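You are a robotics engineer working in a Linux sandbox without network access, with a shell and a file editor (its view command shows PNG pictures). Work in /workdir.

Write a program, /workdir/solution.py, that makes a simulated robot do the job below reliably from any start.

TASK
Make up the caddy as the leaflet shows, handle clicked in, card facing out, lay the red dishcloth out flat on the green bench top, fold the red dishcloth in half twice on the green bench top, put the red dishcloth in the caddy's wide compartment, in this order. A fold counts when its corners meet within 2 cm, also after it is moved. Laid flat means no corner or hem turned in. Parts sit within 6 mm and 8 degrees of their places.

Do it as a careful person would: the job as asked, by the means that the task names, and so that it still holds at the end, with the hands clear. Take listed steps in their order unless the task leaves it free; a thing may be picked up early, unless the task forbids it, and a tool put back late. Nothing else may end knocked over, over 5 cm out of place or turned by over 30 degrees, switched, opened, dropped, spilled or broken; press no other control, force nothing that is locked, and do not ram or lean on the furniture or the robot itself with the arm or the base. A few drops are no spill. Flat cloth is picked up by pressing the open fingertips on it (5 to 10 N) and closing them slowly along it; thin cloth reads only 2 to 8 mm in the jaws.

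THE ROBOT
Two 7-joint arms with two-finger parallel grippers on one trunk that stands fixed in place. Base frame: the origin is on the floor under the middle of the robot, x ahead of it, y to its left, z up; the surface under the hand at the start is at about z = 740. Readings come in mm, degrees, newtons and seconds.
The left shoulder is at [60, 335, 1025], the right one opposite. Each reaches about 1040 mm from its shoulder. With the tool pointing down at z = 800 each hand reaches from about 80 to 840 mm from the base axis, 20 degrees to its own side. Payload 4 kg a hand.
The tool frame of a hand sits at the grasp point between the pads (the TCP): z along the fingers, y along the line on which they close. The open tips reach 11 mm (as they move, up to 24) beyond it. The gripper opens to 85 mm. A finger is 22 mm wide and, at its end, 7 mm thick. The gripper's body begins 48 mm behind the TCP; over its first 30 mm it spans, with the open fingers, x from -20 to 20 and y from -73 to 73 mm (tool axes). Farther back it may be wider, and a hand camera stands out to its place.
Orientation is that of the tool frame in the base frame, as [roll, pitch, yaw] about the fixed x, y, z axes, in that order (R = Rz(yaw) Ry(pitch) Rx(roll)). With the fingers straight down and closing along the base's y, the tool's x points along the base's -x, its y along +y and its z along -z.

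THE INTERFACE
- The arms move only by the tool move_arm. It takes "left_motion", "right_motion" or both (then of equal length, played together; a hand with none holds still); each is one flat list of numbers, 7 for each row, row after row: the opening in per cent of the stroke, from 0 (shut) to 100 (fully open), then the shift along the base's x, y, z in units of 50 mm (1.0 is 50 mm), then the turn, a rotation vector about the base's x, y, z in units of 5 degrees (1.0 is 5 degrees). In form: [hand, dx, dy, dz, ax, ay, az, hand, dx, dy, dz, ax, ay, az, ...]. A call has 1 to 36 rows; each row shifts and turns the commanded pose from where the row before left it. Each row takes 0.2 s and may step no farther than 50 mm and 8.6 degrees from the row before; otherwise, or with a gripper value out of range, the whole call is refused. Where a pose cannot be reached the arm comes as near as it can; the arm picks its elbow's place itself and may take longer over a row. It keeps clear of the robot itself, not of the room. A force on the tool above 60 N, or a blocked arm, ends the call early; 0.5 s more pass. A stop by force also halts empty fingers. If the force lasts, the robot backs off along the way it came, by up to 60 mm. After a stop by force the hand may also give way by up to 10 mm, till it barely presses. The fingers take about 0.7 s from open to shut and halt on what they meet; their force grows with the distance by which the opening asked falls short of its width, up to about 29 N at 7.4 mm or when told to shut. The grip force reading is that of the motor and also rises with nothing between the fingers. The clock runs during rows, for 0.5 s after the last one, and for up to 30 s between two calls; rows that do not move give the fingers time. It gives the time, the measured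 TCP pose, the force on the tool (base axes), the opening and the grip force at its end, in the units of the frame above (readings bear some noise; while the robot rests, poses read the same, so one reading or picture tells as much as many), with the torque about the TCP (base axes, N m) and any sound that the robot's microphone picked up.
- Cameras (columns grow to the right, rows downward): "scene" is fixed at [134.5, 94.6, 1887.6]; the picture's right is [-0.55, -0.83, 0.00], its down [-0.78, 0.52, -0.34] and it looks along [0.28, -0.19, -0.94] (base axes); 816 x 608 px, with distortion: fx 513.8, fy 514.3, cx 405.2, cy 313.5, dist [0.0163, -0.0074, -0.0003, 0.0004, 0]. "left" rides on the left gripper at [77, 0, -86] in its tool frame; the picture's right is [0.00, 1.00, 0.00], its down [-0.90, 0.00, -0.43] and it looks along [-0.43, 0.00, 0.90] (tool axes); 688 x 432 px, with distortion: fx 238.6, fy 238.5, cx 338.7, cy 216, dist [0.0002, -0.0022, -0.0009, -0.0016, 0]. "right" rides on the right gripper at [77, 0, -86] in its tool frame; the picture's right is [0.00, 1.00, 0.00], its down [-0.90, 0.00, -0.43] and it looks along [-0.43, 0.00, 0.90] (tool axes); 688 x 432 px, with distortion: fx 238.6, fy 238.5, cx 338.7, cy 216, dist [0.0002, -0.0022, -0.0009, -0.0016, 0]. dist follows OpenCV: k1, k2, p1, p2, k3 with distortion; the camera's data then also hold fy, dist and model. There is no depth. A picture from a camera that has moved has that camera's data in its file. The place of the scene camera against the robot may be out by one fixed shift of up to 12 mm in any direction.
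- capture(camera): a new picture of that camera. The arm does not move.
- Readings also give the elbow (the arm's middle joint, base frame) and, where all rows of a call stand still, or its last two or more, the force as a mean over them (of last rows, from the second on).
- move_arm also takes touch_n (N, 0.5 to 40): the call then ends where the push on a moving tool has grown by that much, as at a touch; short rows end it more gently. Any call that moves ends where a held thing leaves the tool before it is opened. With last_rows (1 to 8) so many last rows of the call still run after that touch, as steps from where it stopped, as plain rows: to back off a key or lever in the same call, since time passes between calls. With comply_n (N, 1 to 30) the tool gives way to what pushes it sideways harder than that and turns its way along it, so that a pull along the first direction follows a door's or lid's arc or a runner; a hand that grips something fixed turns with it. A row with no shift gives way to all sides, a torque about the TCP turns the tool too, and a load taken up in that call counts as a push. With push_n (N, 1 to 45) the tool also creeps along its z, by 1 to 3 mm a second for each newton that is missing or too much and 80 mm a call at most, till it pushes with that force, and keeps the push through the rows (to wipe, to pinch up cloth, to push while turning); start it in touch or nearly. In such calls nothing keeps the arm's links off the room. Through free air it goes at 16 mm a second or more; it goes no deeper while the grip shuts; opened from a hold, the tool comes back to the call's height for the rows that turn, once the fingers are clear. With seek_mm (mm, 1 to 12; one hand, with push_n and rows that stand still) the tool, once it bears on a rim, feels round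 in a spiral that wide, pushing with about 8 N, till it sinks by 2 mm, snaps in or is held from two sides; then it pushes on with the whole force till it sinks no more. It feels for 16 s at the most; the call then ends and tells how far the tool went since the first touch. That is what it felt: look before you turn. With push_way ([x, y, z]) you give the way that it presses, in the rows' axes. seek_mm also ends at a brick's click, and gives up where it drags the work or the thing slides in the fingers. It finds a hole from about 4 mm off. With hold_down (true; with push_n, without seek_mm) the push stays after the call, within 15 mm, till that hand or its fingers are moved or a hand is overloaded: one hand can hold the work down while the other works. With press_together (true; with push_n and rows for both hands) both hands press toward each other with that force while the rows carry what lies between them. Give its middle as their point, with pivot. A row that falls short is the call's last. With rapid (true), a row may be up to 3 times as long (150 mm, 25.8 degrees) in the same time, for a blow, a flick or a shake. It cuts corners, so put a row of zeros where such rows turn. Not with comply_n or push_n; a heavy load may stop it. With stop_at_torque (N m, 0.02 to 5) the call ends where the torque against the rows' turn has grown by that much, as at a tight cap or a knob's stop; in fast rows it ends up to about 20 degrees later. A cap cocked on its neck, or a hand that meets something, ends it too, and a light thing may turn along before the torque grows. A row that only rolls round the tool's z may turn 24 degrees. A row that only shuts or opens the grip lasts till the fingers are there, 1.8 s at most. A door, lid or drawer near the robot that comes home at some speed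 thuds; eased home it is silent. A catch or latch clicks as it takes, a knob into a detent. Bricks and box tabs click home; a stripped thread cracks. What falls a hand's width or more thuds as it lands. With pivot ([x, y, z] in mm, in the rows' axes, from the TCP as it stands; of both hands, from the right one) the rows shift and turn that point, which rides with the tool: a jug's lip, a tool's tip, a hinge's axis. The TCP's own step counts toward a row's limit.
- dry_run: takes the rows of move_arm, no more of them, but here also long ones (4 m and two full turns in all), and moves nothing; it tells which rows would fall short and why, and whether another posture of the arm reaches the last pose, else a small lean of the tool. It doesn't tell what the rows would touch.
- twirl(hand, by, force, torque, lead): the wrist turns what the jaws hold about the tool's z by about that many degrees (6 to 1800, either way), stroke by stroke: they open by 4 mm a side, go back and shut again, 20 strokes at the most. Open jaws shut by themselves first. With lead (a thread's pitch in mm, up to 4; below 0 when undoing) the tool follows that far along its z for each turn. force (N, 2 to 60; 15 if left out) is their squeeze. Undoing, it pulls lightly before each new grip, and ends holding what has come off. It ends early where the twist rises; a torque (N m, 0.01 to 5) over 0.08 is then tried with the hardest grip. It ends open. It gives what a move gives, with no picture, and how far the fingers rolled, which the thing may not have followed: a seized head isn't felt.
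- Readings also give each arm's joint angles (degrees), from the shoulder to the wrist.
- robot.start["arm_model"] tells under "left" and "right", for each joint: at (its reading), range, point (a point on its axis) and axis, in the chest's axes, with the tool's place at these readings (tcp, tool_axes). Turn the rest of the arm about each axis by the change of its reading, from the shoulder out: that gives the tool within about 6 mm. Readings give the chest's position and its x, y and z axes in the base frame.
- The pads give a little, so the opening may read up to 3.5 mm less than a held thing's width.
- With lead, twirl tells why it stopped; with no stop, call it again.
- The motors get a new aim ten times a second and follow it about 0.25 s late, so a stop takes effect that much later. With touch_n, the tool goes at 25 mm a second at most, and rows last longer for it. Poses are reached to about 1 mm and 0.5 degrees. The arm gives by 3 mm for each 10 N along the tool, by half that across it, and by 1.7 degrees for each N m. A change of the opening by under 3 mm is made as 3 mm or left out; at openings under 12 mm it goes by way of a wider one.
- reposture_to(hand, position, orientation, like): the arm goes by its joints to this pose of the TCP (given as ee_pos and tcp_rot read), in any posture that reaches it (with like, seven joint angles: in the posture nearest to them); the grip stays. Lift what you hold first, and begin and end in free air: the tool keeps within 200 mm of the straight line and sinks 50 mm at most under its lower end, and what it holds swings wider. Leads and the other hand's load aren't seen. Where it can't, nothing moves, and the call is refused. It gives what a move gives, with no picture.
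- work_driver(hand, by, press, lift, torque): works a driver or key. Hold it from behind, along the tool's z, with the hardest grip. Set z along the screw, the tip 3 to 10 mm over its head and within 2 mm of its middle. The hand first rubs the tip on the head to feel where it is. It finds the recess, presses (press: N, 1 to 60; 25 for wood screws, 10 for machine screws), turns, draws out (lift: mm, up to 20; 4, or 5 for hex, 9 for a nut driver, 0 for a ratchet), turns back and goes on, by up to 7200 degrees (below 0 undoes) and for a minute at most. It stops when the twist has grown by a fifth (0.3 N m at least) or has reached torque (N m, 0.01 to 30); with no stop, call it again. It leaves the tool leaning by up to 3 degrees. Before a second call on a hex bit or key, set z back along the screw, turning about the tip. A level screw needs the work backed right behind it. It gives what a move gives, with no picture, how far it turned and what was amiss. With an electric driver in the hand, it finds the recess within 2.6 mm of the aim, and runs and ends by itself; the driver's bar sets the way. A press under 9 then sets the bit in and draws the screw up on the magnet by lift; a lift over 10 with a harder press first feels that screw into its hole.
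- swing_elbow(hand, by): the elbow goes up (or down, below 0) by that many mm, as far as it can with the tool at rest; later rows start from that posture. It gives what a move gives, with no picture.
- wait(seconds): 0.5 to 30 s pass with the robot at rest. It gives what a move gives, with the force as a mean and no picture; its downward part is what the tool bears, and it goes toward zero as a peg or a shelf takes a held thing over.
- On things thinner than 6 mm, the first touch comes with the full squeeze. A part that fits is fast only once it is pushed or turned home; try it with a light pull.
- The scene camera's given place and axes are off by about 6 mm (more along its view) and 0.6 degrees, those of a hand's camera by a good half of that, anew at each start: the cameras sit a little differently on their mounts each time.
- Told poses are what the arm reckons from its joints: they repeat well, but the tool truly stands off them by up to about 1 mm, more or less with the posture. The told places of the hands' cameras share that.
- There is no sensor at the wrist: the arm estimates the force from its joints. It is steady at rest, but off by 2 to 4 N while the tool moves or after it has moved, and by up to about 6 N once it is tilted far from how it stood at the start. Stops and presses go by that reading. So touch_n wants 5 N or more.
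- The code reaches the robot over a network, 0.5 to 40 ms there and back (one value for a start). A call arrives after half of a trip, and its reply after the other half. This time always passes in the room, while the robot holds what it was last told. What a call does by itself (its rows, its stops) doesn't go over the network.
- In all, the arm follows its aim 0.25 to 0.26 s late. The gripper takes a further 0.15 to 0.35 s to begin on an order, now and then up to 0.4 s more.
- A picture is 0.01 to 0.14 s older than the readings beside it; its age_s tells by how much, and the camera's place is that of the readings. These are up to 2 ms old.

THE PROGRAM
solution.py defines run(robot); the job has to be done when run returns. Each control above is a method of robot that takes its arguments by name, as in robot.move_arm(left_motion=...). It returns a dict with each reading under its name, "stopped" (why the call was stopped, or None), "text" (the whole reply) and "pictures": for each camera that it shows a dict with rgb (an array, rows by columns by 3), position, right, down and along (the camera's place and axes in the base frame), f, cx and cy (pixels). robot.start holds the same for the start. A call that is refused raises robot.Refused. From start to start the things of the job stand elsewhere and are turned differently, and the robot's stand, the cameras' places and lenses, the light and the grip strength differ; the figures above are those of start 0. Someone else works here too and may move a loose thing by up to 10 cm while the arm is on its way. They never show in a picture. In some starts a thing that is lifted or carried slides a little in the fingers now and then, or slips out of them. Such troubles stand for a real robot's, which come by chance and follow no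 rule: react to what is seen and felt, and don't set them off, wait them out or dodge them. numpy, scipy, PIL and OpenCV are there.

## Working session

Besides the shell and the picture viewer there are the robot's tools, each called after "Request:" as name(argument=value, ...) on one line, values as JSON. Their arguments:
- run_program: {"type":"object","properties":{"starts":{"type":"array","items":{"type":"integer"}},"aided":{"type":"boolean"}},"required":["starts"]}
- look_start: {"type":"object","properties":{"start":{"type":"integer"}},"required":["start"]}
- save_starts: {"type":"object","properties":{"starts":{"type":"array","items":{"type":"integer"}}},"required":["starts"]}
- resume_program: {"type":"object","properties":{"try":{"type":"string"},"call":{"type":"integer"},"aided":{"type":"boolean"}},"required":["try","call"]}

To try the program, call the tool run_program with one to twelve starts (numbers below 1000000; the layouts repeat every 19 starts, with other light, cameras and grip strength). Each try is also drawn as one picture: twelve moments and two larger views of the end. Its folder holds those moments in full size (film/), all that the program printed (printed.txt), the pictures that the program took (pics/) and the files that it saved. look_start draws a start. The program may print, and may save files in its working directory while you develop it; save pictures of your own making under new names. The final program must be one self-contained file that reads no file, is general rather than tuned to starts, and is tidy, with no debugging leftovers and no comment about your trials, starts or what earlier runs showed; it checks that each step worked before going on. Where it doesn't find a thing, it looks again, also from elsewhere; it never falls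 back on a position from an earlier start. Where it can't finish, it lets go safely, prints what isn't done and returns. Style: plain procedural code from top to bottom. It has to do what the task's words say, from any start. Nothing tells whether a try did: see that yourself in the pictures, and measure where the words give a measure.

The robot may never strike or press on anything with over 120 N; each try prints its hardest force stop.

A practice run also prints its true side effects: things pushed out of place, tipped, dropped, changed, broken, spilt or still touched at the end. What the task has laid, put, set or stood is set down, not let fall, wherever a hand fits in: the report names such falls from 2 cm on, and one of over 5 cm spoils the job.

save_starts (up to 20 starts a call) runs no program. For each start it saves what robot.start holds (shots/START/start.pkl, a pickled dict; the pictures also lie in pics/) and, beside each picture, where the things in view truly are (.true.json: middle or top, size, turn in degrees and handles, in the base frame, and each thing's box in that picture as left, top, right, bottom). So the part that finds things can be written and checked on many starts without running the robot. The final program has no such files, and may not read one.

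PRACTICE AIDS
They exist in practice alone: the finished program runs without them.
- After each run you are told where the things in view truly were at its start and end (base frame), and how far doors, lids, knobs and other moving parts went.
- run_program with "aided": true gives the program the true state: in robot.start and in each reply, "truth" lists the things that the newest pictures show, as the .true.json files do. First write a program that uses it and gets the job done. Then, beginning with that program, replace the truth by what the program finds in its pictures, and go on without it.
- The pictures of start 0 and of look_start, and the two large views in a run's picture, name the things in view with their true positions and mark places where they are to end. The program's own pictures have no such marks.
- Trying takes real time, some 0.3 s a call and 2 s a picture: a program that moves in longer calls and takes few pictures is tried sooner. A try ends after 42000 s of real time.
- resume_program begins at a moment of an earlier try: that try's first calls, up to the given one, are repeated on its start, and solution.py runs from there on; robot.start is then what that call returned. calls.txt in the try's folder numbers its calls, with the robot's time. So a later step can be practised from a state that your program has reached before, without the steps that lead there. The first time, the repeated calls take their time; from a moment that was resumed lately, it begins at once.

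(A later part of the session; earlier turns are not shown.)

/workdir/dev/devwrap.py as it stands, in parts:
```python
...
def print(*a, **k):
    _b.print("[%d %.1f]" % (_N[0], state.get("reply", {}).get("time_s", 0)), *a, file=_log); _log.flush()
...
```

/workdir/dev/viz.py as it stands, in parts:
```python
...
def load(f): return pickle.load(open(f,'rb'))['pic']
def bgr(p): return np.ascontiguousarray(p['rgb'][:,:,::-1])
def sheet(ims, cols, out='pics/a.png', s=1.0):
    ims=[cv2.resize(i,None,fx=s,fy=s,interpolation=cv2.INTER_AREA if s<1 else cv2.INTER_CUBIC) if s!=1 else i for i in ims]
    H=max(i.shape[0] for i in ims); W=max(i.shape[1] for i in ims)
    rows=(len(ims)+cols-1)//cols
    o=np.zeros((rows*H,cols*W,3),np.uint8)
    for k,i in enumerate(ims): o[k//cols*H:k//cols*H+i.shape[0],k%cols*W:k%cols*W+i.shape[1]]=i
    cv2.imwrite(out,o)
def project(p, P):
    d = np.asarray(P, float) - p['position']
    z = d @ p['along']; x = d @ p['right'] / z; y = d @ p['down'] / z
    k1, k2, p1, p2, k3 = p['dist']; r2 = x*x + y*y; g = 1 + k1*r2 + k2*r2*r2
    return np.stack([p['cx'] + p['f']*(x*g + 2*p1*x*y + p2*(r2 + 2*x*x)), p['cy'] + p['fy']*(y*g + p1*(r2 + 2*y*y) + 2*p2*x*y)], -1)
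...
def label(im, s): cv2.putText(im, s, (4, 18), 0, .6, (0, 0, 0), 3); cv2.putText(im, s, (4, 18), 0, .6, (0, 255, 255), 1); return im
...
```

```bash
cd /workdir; cat dev/e5.py; ls runs runs/003_start2 | head -60; python -c "
import json
for t in json.load(open('shots/2/pics/000_scene.true.json'))['things']: print(t)
"
```

```text
def dev_main(robot):
    dev_init(robot)
    b = np.array(T("green bench top")["top"]); c = T("red dishcloth")
    zone = b[:2] + [-210, -30]
    m = np.array(c["centre"][:2])
    move_both({"left": [view_pose(m, 260, nearest_yaw("left", m, 60, 360))], "right": [pose([400, -330], 1050, nearest_yaw("right", [400, -330], 90))]})
    k = trailing_corner(cloth_outline(take("left"), m), unit([-1, -1]))
    print("corner", k["tip"], k["angle"], k["lengths"], k["blunt"], k["inward"]); TC()
    s = k["tip"] + 18 * k["inward"]
    pinch({"left": pose(s, 0, nearest_yaw("left", s, angle_of(k["inward"])))}, 30)
    def trail(hand, start, way):
        yaw = nearest_yaw(hand, start, here(hand)[3])
        top = within_reach(hand, pose(start, BENCH_Z + TIP + 355, yaw))
        o = other(hand)
        move(hand, shifted(here(hand), dz=150), top)
        end = pose(start + way * 370, BENCH_Z + 140, yaw)
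        set_opening(o, 85)
        tip_at = start + way * 100
        v = view_pose(tip_at, 260, nearest_yaw(o, tip_at, angle_of(way) + (20 if o == "right" else -20), 360))
        move(hand, within_reach(hand, end), speed=200)
        move(o, v)
        p = take(o); TC()
        k = trailing_corner(cloth_outline(p, tip_at), -way)
        print("corner", k["tip"], k["angle"], k["lengths"], k["blunt"], k["inward"])
        return k
    k = trail("left", zone + [0, -170], np.array([0, 1.]))
    s = k["tip"] + 18 * k["inward"]
    pinch({"right": pose(s, 0, nearest_yaw("right", s, angle_of(k["inward"])))}, 26)
    take("right")
    set_opening("left", 60)
    move("left", here("left"), here("left"), pose(zone + [0, 330], 1050, nearest_yaw("left", zone, 270, 360)))
    k = trail("right", zone + [0, 170], np.array([0, -1.]))
    i = int(np.argmax(k["lengths"])); w = k["ways"][i]; n = k["ways"][1 - i]; n = unit(n - (n @ w) * w)
    d = np.clip(k["lengths"][i] - 15, 50, 100)
    s = k["tip"] + d * w + 13 * n
    pinch({"left": pose(s, 0, nearest_yaw("left", s, angle_of(w)))}, 24)
    take("left")
    span = np.hypot(250 - 26, 250 - 13 - d) - 12
    hl, hr = here("left"), here("right")
    mid = zone + [60, 0]
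    P = lambda x, z: {"left": pose([x, mid[1] + span / 2], z, hl[3]), "right": pose([x, mid[1] - span / 2], z, hr[3])}
    legs = [P(mid[0] + 50, 1000), P(mid[0] - 220, 800)]
    move_both({h: [shifted(here(h), dz=60), legs[0][h]] for h in HANDS}); print(force("left"), force("right")); take("scene"); TC()
    move_both({h: [legs[1][h]] for h in HANDS}, speed=170)
    grip("left", 40, 2)
    set_opening("left", 85)
    move("left", shifted(here("left"), dz=100), view_pose(mid + [-50, 30], 300, nearest_yaw("left", mid, 250, 360)))
    p = take("left"); TC()
    k = trailing_corner(cloth_outline(p, mid), np.array([1., 0]))
    print("corner", k["tip"], k["angle"], k["lengths"], k["blunt"], k["inward"])
    s = k["tip"] + 18 * k["inward"]
    pinch({"left": pose(s, 0, nearest_yaw("left", s, angle_of(k["inward"])))}, 26)
    span = 250 - 30
    hl, hr = here("left"), here("right")
    legs = [P(mid[0] + 70, 1020), P(mid[0] - 200, 790), P(mid[0] - 215, 768)]
    move_both({h: [shifted(here(h), dz=80), legs[0][h]] for h in HANDS}); print(force("left"), force("right")); take("scene"); TC()
    move_both({h: [legs[1][h], legs[2][h]] for h in HANDS}, speed=170)
    let_go(HANDS)
    set_opening("left", 85)
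    move_both({"right": [pose([400, -350], 1000, here("right")[3])], "left": [view_pose(mid + [-90, 0], 340, nearest_yaw("left", mid, 180, 360))]})
    take("left"); TC()
runs:
002_start0
003_start2
004_start2
005_start1
005_start11
005_start6
006_start1
006_start11
006_start6
007_start1
007_start11
007_start16
007_start6
008_start1
008_start11
008_start16
008_start6

runs/003_start2:
c0.pkl
c1.pkl
c2.pkl
c3.pkl
c4.pkl
c5.pkl
c6.pkl
c7.pkl
calls.txt
film
film.png
pics
printed.txt
solution.py
t0.pkl
t1.pkl
t2.pkl
t3.pkl
t4.pkl
t5.pkl
t6.pkl
t7.pkl
{'name': 'teal caddy', 'centre': [476.0, -231.0, 760.0], 'size': [310.0, 249.0, 40.0], 'yaw': 64.0, 'tilt': 0, 'foot_top_z': [740.0, 780.0], 'box': [429, 302, 633, 511]}
{'name': 'white caddy insert', 'centre': [504.0, 369.0, 771.0], 'size': [80.0, 196.0, 50.0], 'yaw': -7.0, 'tilt': 0, 'foot_top_z': [746.0, 796.0], 'box': [183, 206, 290, 298]}
{'name': 'dish gel bottle', 'centre': [414.0, 452.0, 810.0], 'size': [41.0, 41.0, 129.0], 'yaw': -97.0, 'tilt': 0, 'foot_top_z': [746.0, 875.0], 'box': [151, 239, 185, 285]}
{'name': 'scouring powder tub', 'centre': [405.0, 381.0, 796.0], 'size': [47.0, 47.0, 100.0], 'yaw': -97.0, 'tilt': 0, 'foot_top_z': [746.0, 846.0], 'box': [181, 262, 219, 307]}
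{'name': 'pot brush', 'centre': [396.0, 309.0, 790.0], 'size': [43.0, 43.0, 88.0], 'yaw': -97.0, 'tilt': 0, 'foot_top_z': [746.0, 834.0], 'box': [219, 290, 249, 326]}
{'name': 'combo price card', 'centre': [344.0, 439.0, 773.0], 'size': [90.0, 1.0, 55.0], 'yaw': -97.0, 'tilt': 2, 'foot_top_z': [746.0, 801.0], 'box': [135, 285, 181, 320]}
{'name': 'green scouring pad', 'centre': [330.0, 327.0, 771.0], 'size': [62.0, 20.0, 50.0], 'yaw': -97.0, 'tilt': 0, 'foot_top_z': [746.0, 796.0], 'box': [188, 320, 226, 354]}
{'name': 'teal caddy handle', 'centre': [569.0, 361.0, 811.0], 'size': [6.0, 183.0, 130.0], 'yaw': -7.0, 'tilt': 0, 'foot_top_z': [746.0, 876.0], 'box': [221, 187, 265, 225]}
{'name': 'red dishcloth', 'centre': [535.0, 90.0, 758.0], 'corners': [[449.0, 34.0, 742.0], [586.0, 24.0, 781.0], [642.0, 155.0, 749.0], [472.0, 154.0, 741.0]], 'top_z': 795.0, 'own_corners': [[517.0, 162.0, 742.0], [449.0, 34.0, 742.0], [506.0, 12.0, 761.0], [630.0, 117.0, 741.0]], 'lies_open': 0.27, 'box': [330, 241, 423, 357]}
{'name': 'green bench top', 'top': [670.0, 65.0, 740.0], 'size': [1200.0, 790.0], 'yaw': 90.0}
{'name': "caddy's wide compartment", 'top': [509.0, -191.0, 744.0], 'size': [196.0, 198.0], 'yaw': 64.0}
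{'name': 'caddy parts tray', 'centre': [455.0, 375.0, 755.0], 'size': [220.0, 290.0, 30.0], 'yaw': -97.0, 'tilt': 0, 'foot_top_z': [740.0, 770.0], 'box': [129, 194, 310, 366]}
```

View /workdir/start0/pics/000_scene.png

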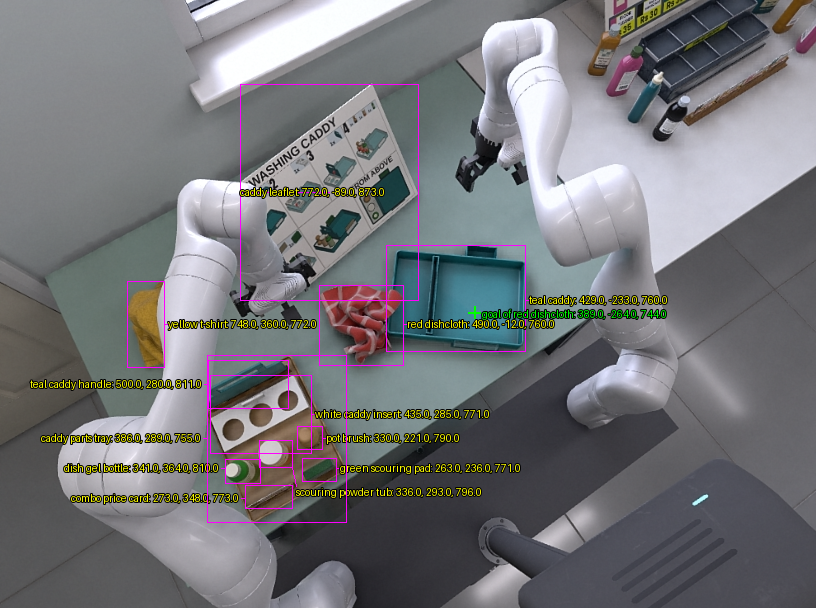

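```bash
cd /workdir; python -c "
from dev.viz import *
ps=[load(f'runs/003_start2/c{i}.pkl') for i in range(8)]
for p in ps: print(np.round(p['position']),np.round(p['along'],2))
sheet([label(bgr(p),str(i)) for i,p in enumerate(ps)],3,'pics/a.png',0.9)
ps=[load(f'runs/003_start2/t{i}.pkl') for i in range(8)]
for p in ps: print(np.round(p['position']),np.round(p['along'],2))
sheet([label(bgr(p),str(i)) for i,p in enumerate(ps)],3,'pics/b.png',0.9)
"
```

```text
[ 478. -233.  997.] [ 0.22 -0.1  -0.97]
[ 322. -157.  928.] [ 0.64 -0.32 -0.7 ]
[ 477. -232.  997.] [-0.11 -0.22 -0.97]
[551. -78. 928.] [-0.31 -0.64 -0.71]
[ 475. -231.  997.] [-0.21  0.1  -0.97]
[ 630. -307.  928.] [-0.63  0.31 -0.71]
[ 476. -231.  997.] [ 0.11  0.21 -0.97]
[ 402. -386.  927.] [ 0.31  0.64 -0.7 ]
[ 455.  376. 1052.] [ 0.24 -0.03 -0.97]
[275. 396. 992.] [ 0.7  -0.08 -0.71]
[ 455.  376. 1053.] [ 0.03  0.24 -0.97]
[432. 195. 992.] [ 0.09  0.71 -0.7 ]
[ 454.  376. 1054.] [-0.24  0.02 -0.97]
[634. 352. 990.] [-0.7   0.09 -0.7 ]
[ 455.  375. 1054.] [-0.03 -0.24 -0.97]
[477. 555. 990.] [-0.1 -0.7 -0.7]
```

View /workdir/pics/a.png

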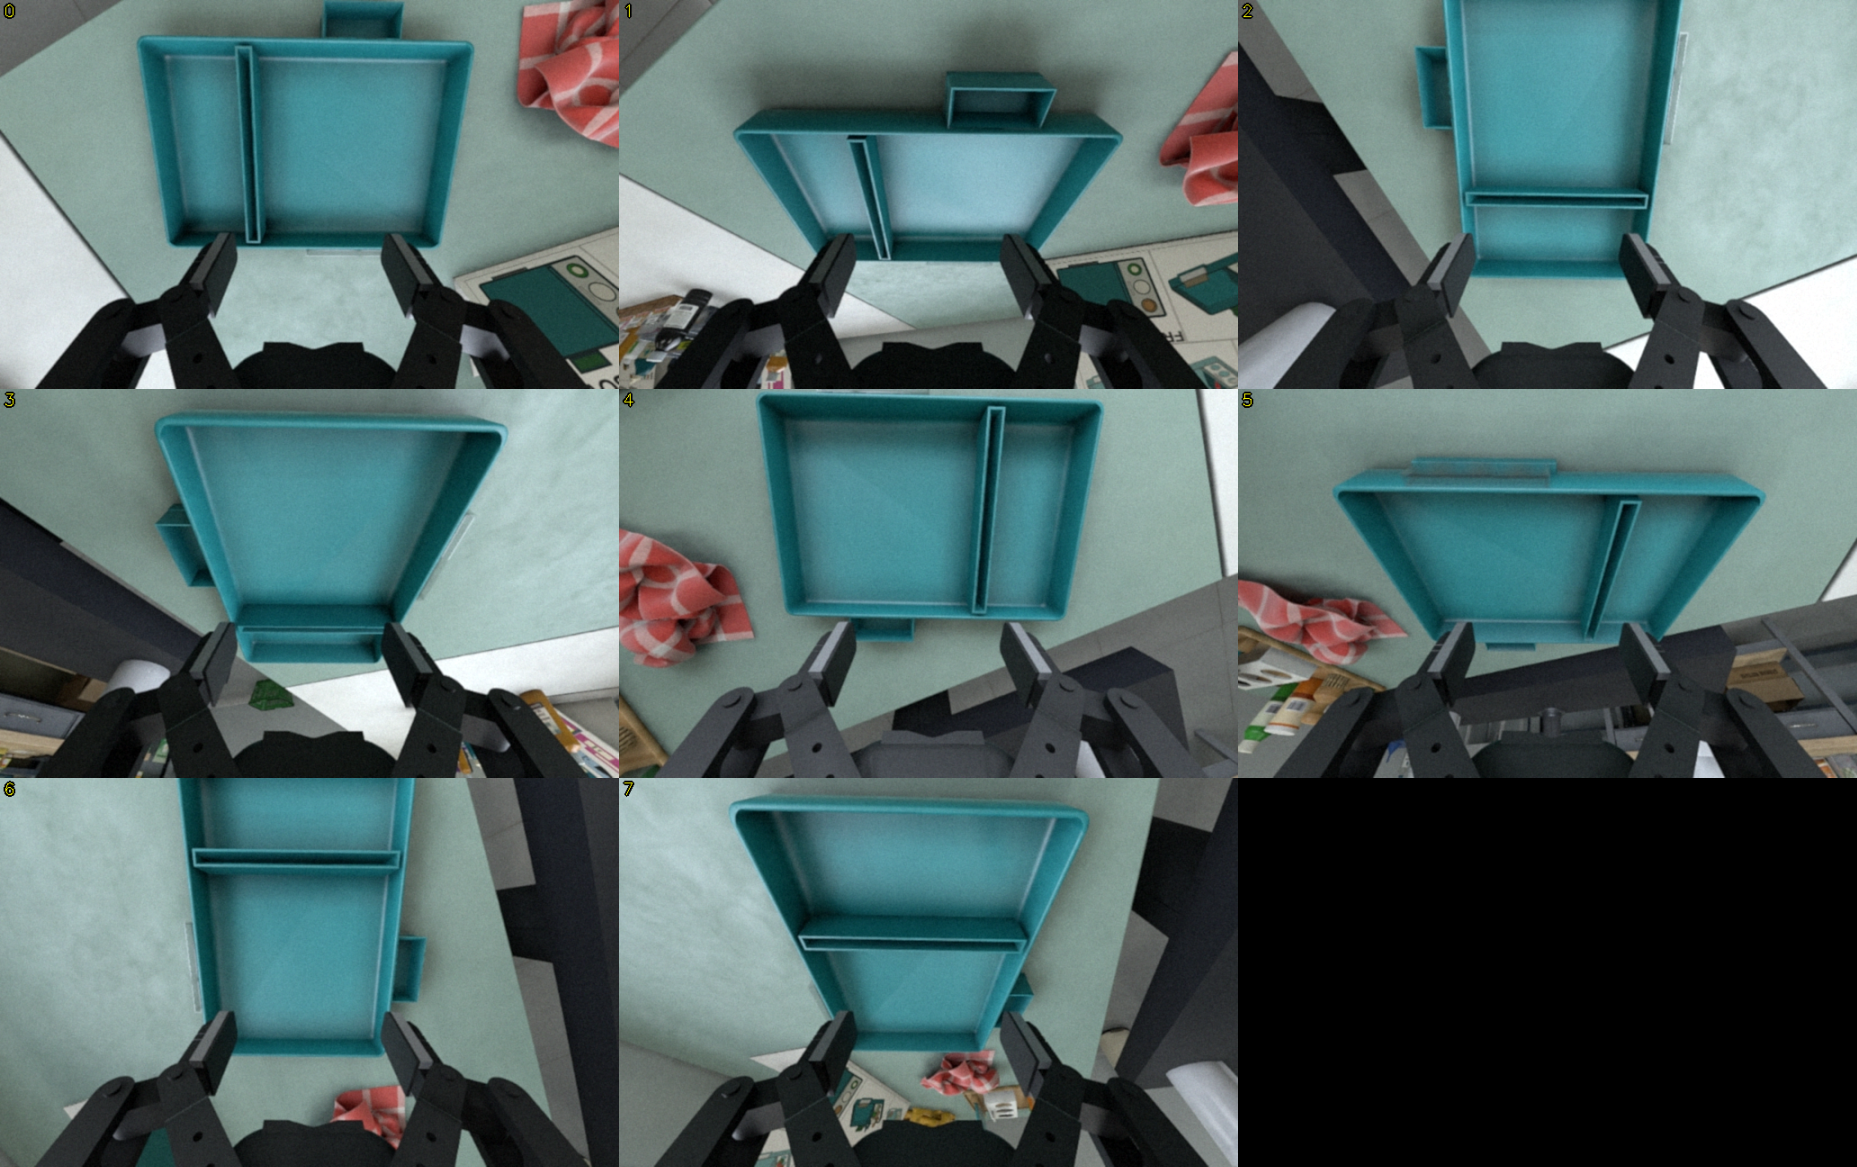

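View /workdir/pics/b.png

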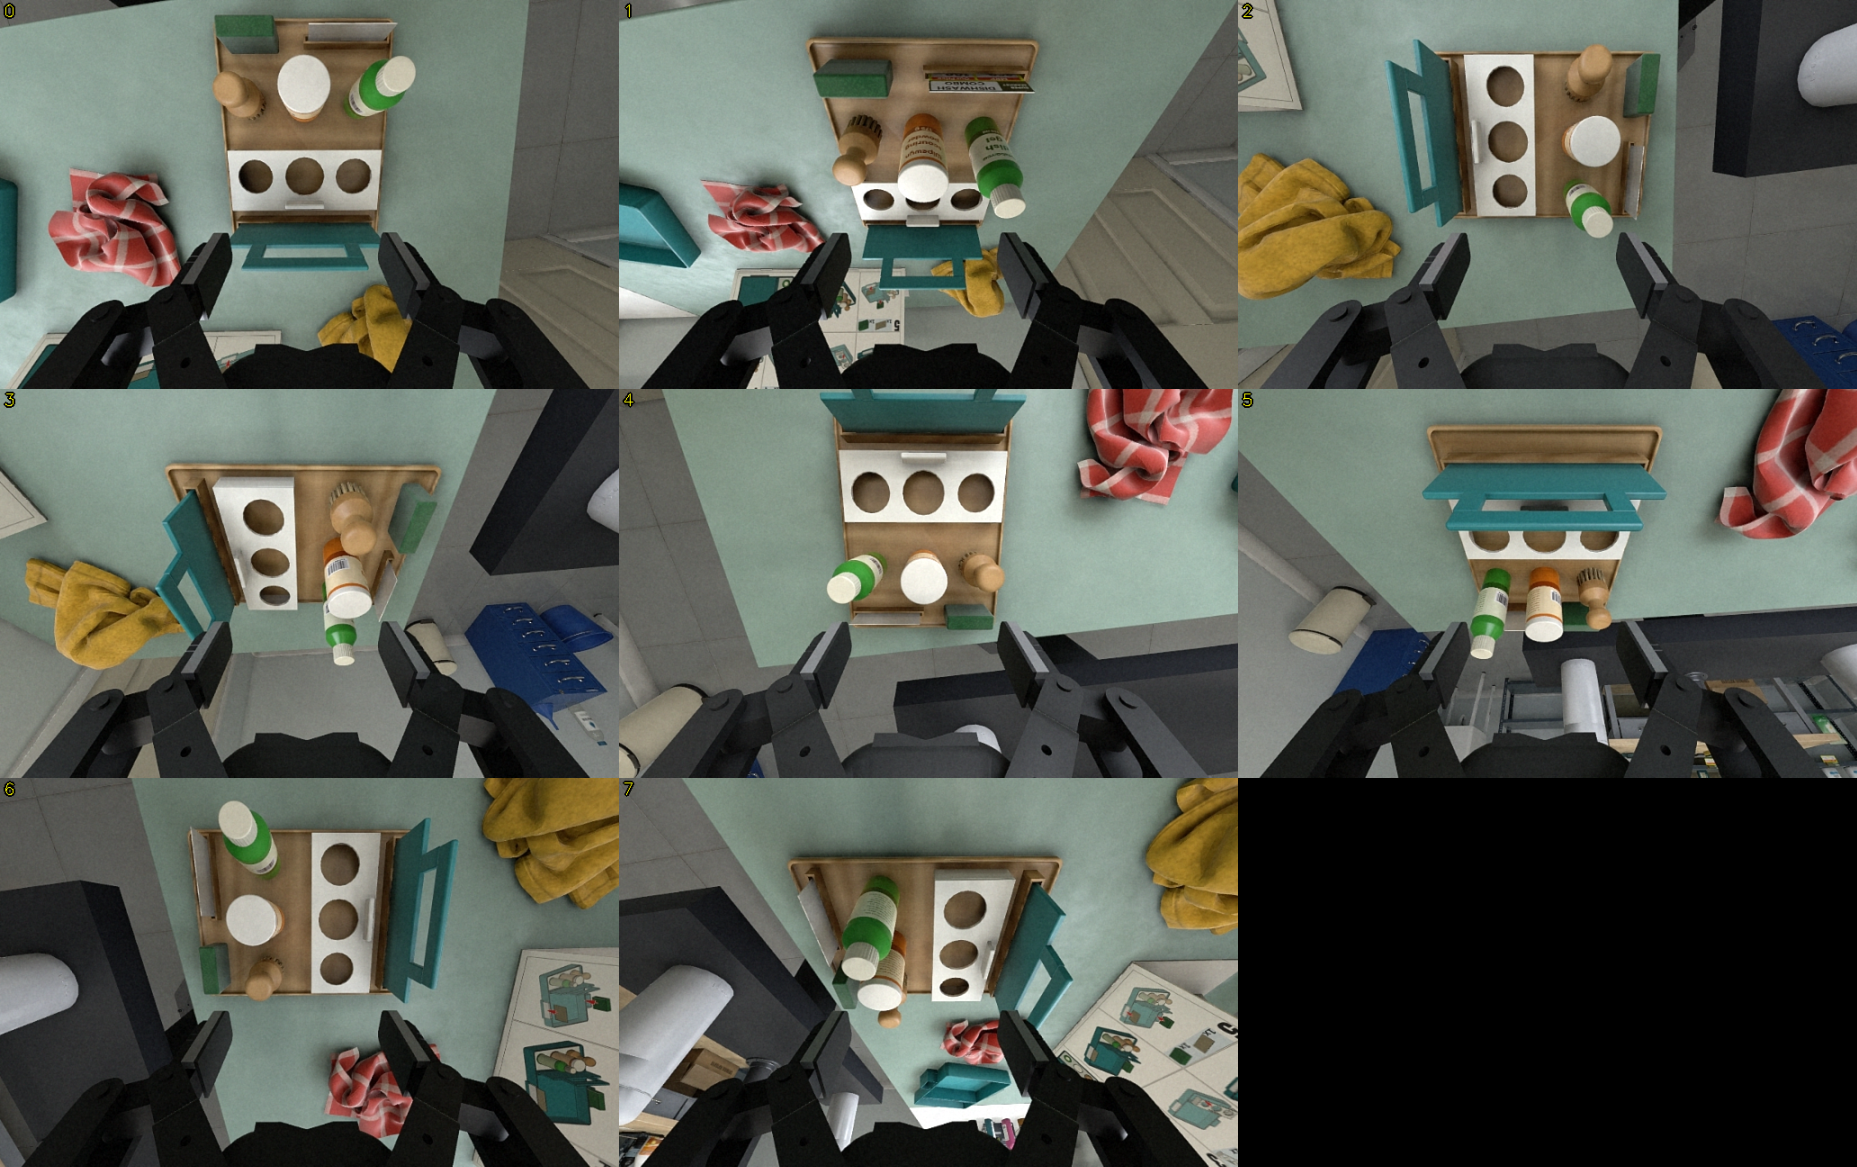

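```bash
cd /workdir; cat >> dev/viz.py <<'E'
def planar(p, O, A, B, ra, rb, res=0.25, grid=10):
    """image on the plane O + a A + b B; a to the right, b up"""
    a = np.arange(ra[0], ra[1], res); b = np.arange(rb[1], rb[0], -res); X, Y = np.meshgrid(a, b)
    uv = project(p, np.asarray(O) + X[..., None]*np.asarray(A) + Y[..., None]*np.asarray(B)).astype(np.float32)
    im = cv2.remap(bgr(p), uv[..., 0], uv[..., 1], cv2.INTER_CUBIC)
    if grid:
        for v in range(int(np.ceil(ra[0]/grid))*grid, int(ra[1]), grid):
            x = int((v-ra[0])/res); cv2.line(im, (x, 0), (x, 6), (0, 0, 255), 1)
            if v % (2*grid) == 0: cv2.putText(im, str(v), (x-10, 18), 0, .38, (0, 0, 255), 1)
            for w in range(int(np.ceil(rb[0]/grid))*grid, int(rb[1]), grid):
                y = int((rb[1]-w)/res); im[min(y, im.shape[0]-1), min(x, im.shape[1]-1)] = (0, 0, 255); 
                cv2.circle(im, (x, y), 1, (0, 0, 255), -1) if v % (2*grid) == 0 and w % (2*grid) == 0 else None
        for w in range(int(np.ceil(rb[0]/grid))*grid, int(rb[1]), grid):
            y = int((rb[1]-w)/res); cv2.line(im, (0, y), (6, y), (0, 0, 255), 1)
            if w % (2*grid) == 0: cv2.putText(im, str(w), (8, y+4), 0, .38, (0, 0, 255), 1)
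    return im
def axes2(yaw):
    a = np.radians(yaw); return np.array([np.cos(a), np.sin(a), 0]), np.array([-np.sin(a), np.cos(a), 0])
E
python -c "
from dev.viz import *
A,B=axes2(64)
O=np.array([476,-231,780.])-11.5*B
ps=[load(f'runs/003_start2/c{i}.pkl') for i in range(8)]
sheet([planar(ps[i],O,A,B,(-170,170),(-130,150),0.4) for i in (0,2,4,6)],2)
"
```

```text
(no output)
```

View /workdir/pics/a.png

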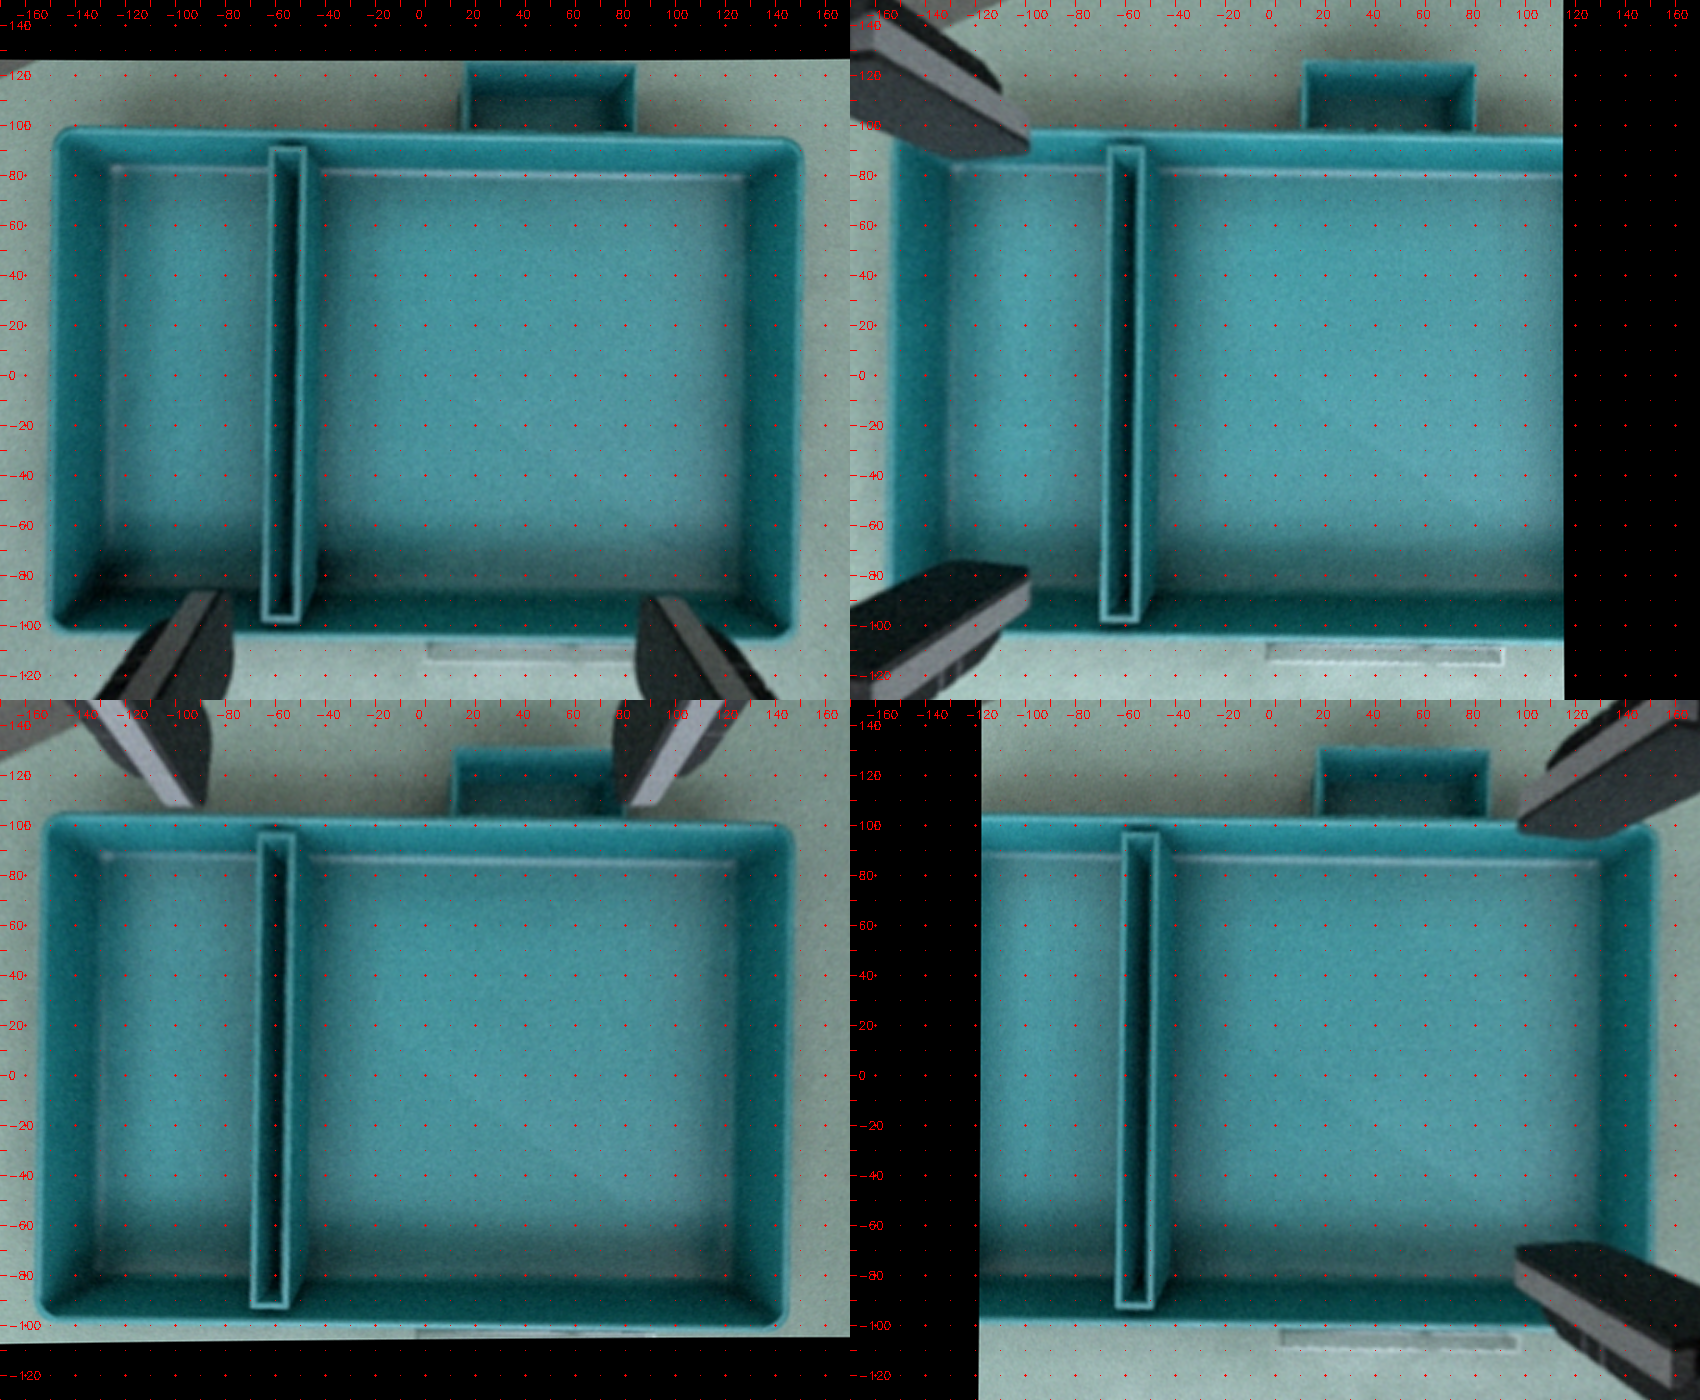

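```bash
cd /workdir; cat > dev/m1.py <<'E'
import sys; sys.path.insert(0,'/workdir')
from dev.viz import *
from scipy.optimize import least_squares
from scipy.spatial.transform import Rotation as Rot
from scipy.ndimage import map_coordinates
def corr(p,m):
    A=np.stack([p[k] for k in('right','down','along')],1); q=dict(p)
    q['position']=np.array(p['position'])+A@m[:3]; A=A@Rot.from_rotvec(m[3:6],degrees=True).as_matrix()
    q['right'],q['down'],q['along']=A.T; return q
def bundle(ps, model, x0, cue, reach=(8,4,2.5,2.5), fix=(), prior=None):
    """model(x)-> pts, tang, outward ; x[:6] mount"""
    x=np.array(x0,float); ims=[cv2.GaussianBlur(cue(p['rgb'].astype(np.float32)),(0,0),.7) for p in ps]
    for rr in reach:
        P,Tn,Ou=model(x); M=[]
        for p,im in zip(ps,ims):
            q=corr(p,x); uv=project(q,P); t=project(q,P+Tn)-uv; n=np.stack([t[:,1],-t[:,0]],1); n/=np.linalg.norm(n,axis=1)[:,None]
            n*=np.sign(np.sum(n*(project(q,P+Ou)-uv),1))[:,None]
            ok=(np.sum((q['position']-P)*Ou,1)<-5)&(uv[:,0]>5)&(uv[:,0]<683)&(uv[:,1]>5)&(uv[:,1]<250)
            s=np.arange(-rr-1,rr+1.01,.25); S=uv[:,None]+s[None,:,None]*n[:,None]
            pr=map_coordinates(im,[S[...,1],S[...,0]],order=3); g=-(pr[:,4:]-pr[:,:-4]); s=s[2:-2]
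            k=g.argmax(1); ok&=(k>0)&(k<len(s)-1)&(g.max(1)>5); k=np.clip(k,1,len(s)-2); i=np.arange(len(k))
            d=s[k]+.125*(g[i,k-1]-g[i,k+1])/(g[i,k-1]-2*g[i,k]+g[i,k+1]-1e-9)
            M.append((ok,n[ok],(uv+d[:,None]*n)[ok]))
        free=[i for i in range(len(x)) if i not in fix]
        def res(v):
            y=x.copy(); y[free]=v; P=model(y)[0]
            return np.concatenate([np.sum((project(corr(p,y),P[ok])-e)*n,1) for p,(ok,n,e) in zip(ps,M)])
        r=least_squares(res,x[free],loss='soft_l1',f_scale=.3); x[free]=r.x
    print('n',len(r.fun),'mad',np.median(abs(r.fun)).round(3)); return x
def rect(hx,hy,z,m=10,n=25):
    t=np.linspace(-1,1,n); P=[];T=[];O=[]
    for s in(1,-1):
        P+=[[s*hx,v*(hy-m),z] for v in t]+[[v*(hx-m),s*hy,z] for v in t]; T+=[[0,1,0]]*n+[[1,0,0]]*n; O+=[[s,0,0]]*n+[[0,s,0]]*n
    return np.array(P,float),np.array(T,float),np.array(O,float)
def place(m,c,yaw):
    R=Rot.from_euler('z',yaw,degrees=True).as_matrix(); return m[0]@R.T+[c[0],c[1],0],m[1]@R.T,m[2]@R.T
if __name__=='__main__':
    np.set_printoptions(precision=2,suppress=True,linewidth=200)
    ps=[load(f'runs/003_start2/c{i}.pkl') for i in range(8)]
    A,B=axes2(64); O=np.array([476,-231,780.])-11.5*B
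    model=lambda x: place(rect(x[9],x[10],x[11]),x[6:8],x[8])
    x0=[0,0,-4,0,0,0,O[0],O[1],64,154,103,780]
    x=bundle(ps,model,x0,lambda r:-r[...,0]); print(x)
    x=bundle(ps,model,x0,lambda r:-r[...,0],fix=[11]); print(x)
    np.save('dev/c_fit.npy',x)
    print(bundle(ps[::2],model,x,lambda r:-r[...,0],fix=[9,10,11]))
    print(bundle(ps[0:5:4],model,x,lambda r:-r[...,0],fix=[9,10,11]))
E
python dev/m1.py
```

```text
n 340 mad 0.304
[  -2.72  -13.78   40.96   -0.26    0.06    0.12  486.6  -238.38   63.12  138.44   91.54  753.74]
n 323 mad 0.268
[  -4.24   -2.     -7.14   -0.2     0.42   -0.43  487.71 -239.17   63.76  154.85  102.24  780.  ]
n 211 mad 0.18
[  -3.19   -1.75   -7.18    0.     -2.9    12.6   485.45 -241.99   50.24  154.85  102.24  780.  ]
n 147 mad 0.363
[  -7.12    1.88   -7.4    -0.55   12.38  -47.14  489.93 -229.46  112.09  154.85  102.24  780.  ]
```

```bash
cd /workdir; cat > dev/m2.py <<'E'
import sys; sys.path.insert(0,'/workdir')
from dev.m1 import *
x=np.load('dev/c_fit.npy')
ps=[corr(load(f'runs/003_start2/c{i}.pkl'),x) for i in range(8)]
A,B=axes2(x[8]); O=np.array([x[6],x[7],780.])
ims=[planar(ps[i],O,A,B,(-170,170),(-130,150),0.4) for i in (0,1,3,4,5,7)]
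sheet(ims,3,s=.75)
print([p['age_s'] for p in ps])
E
python dev/m2.py
```

```text
[0.042, 0.04, 0.018, 0.027, 0.02, 0.035, 0.031, 0.045]
```

View /workdir/pics/a.png

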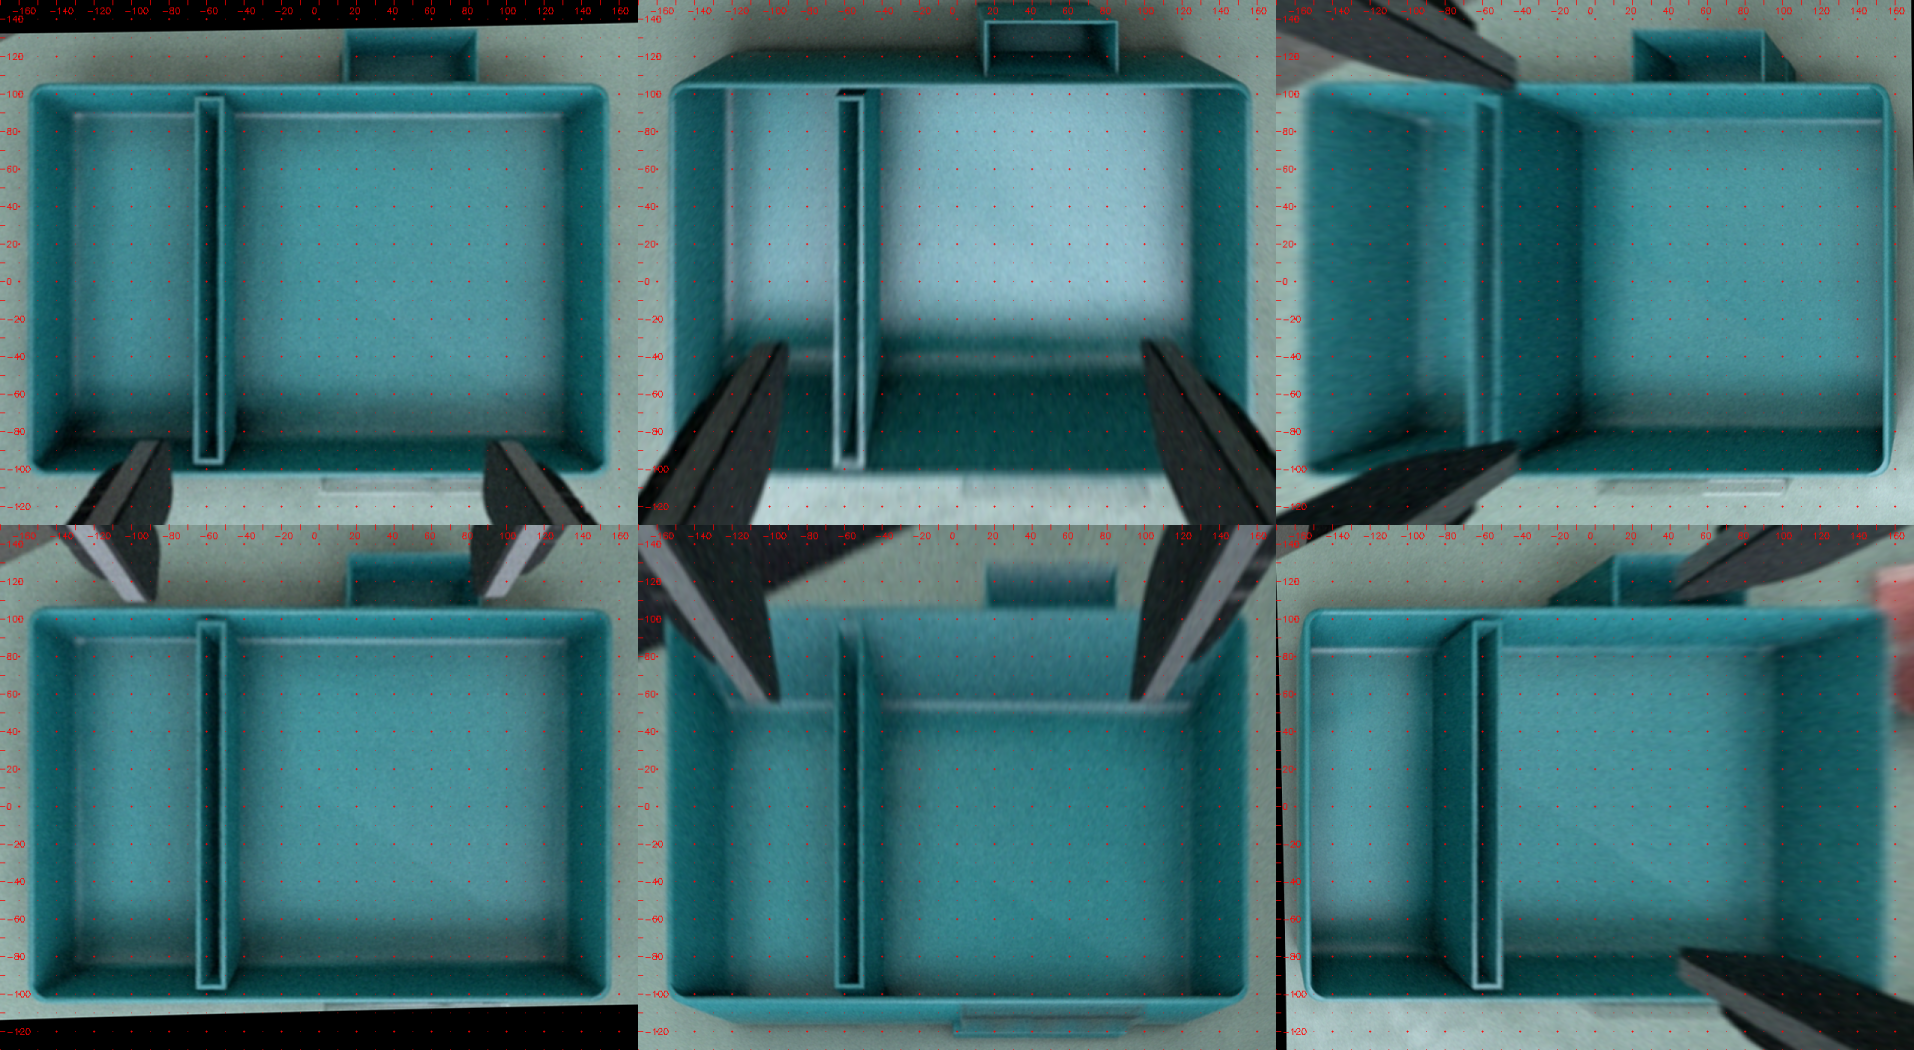

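```bash
cd /workdir; cat > dev/m2.py <<'E'
import sys; sys.path.insert(0,'/workdir')
from dev.m1 import *
np.set_printoptions(precision=2,suppress=True,linewidth=200)
x=np.load('dev/c_fit.npy')
ps=[load(f'runs/003_start2/c{i}.pkl') for i in range(8)]
model=lambda x: place(rect(x[9],x[10],x[11]),x[6:8],x[8])
cue=lambda r: (r[...,2]+r[...,1])/2-1.15*r[...,0]
x=bundle(ps,model,x,cue,fix=[11],reach=(4,2.5,2.5)); print(x)
np.save('dev/c_fit.npy',x)
ps=[corr(p,x) for p in ps]
A,B=axes2(x[8]); O=np.array([x[6],x[7],780.]); Z=np.array([0,0,1.])
ims=[planar(ps[2],O,A,B,(-10,110),(-130,-90),0.15,5),planar(ps[3],O,A,B,(-10,110),(-130,-90),0.15,5),planar(ps[0],O,A,B,(-10,110),(-130,-90),0.15,5),planar(ps[5],O,A,B,(-10,110),(-130,-90),0.15,5),
planar(ps[5],O-113*B-40*Z,A,Z,(-10,110),(-5,45),0.15,5),planar(ps[1],O+134*B-40*Z,A,Z,(-10,110),(-5,45),0.15,5),planar(ps[0],O,A,B,(-10,110),(95,145),0.15,5),planar(ps[2],O,A,B,(-160,-40),(60,110),0.15,5)]
sheet(ims,2)
E
python dev/m2.py
```

```text
n 326 mad 0.27
[  -4.04   -1.06   -9.37   -0.09    0.36   -0.35  487.36 -238.62   63.62  157.18  106.6   780.  ]
```

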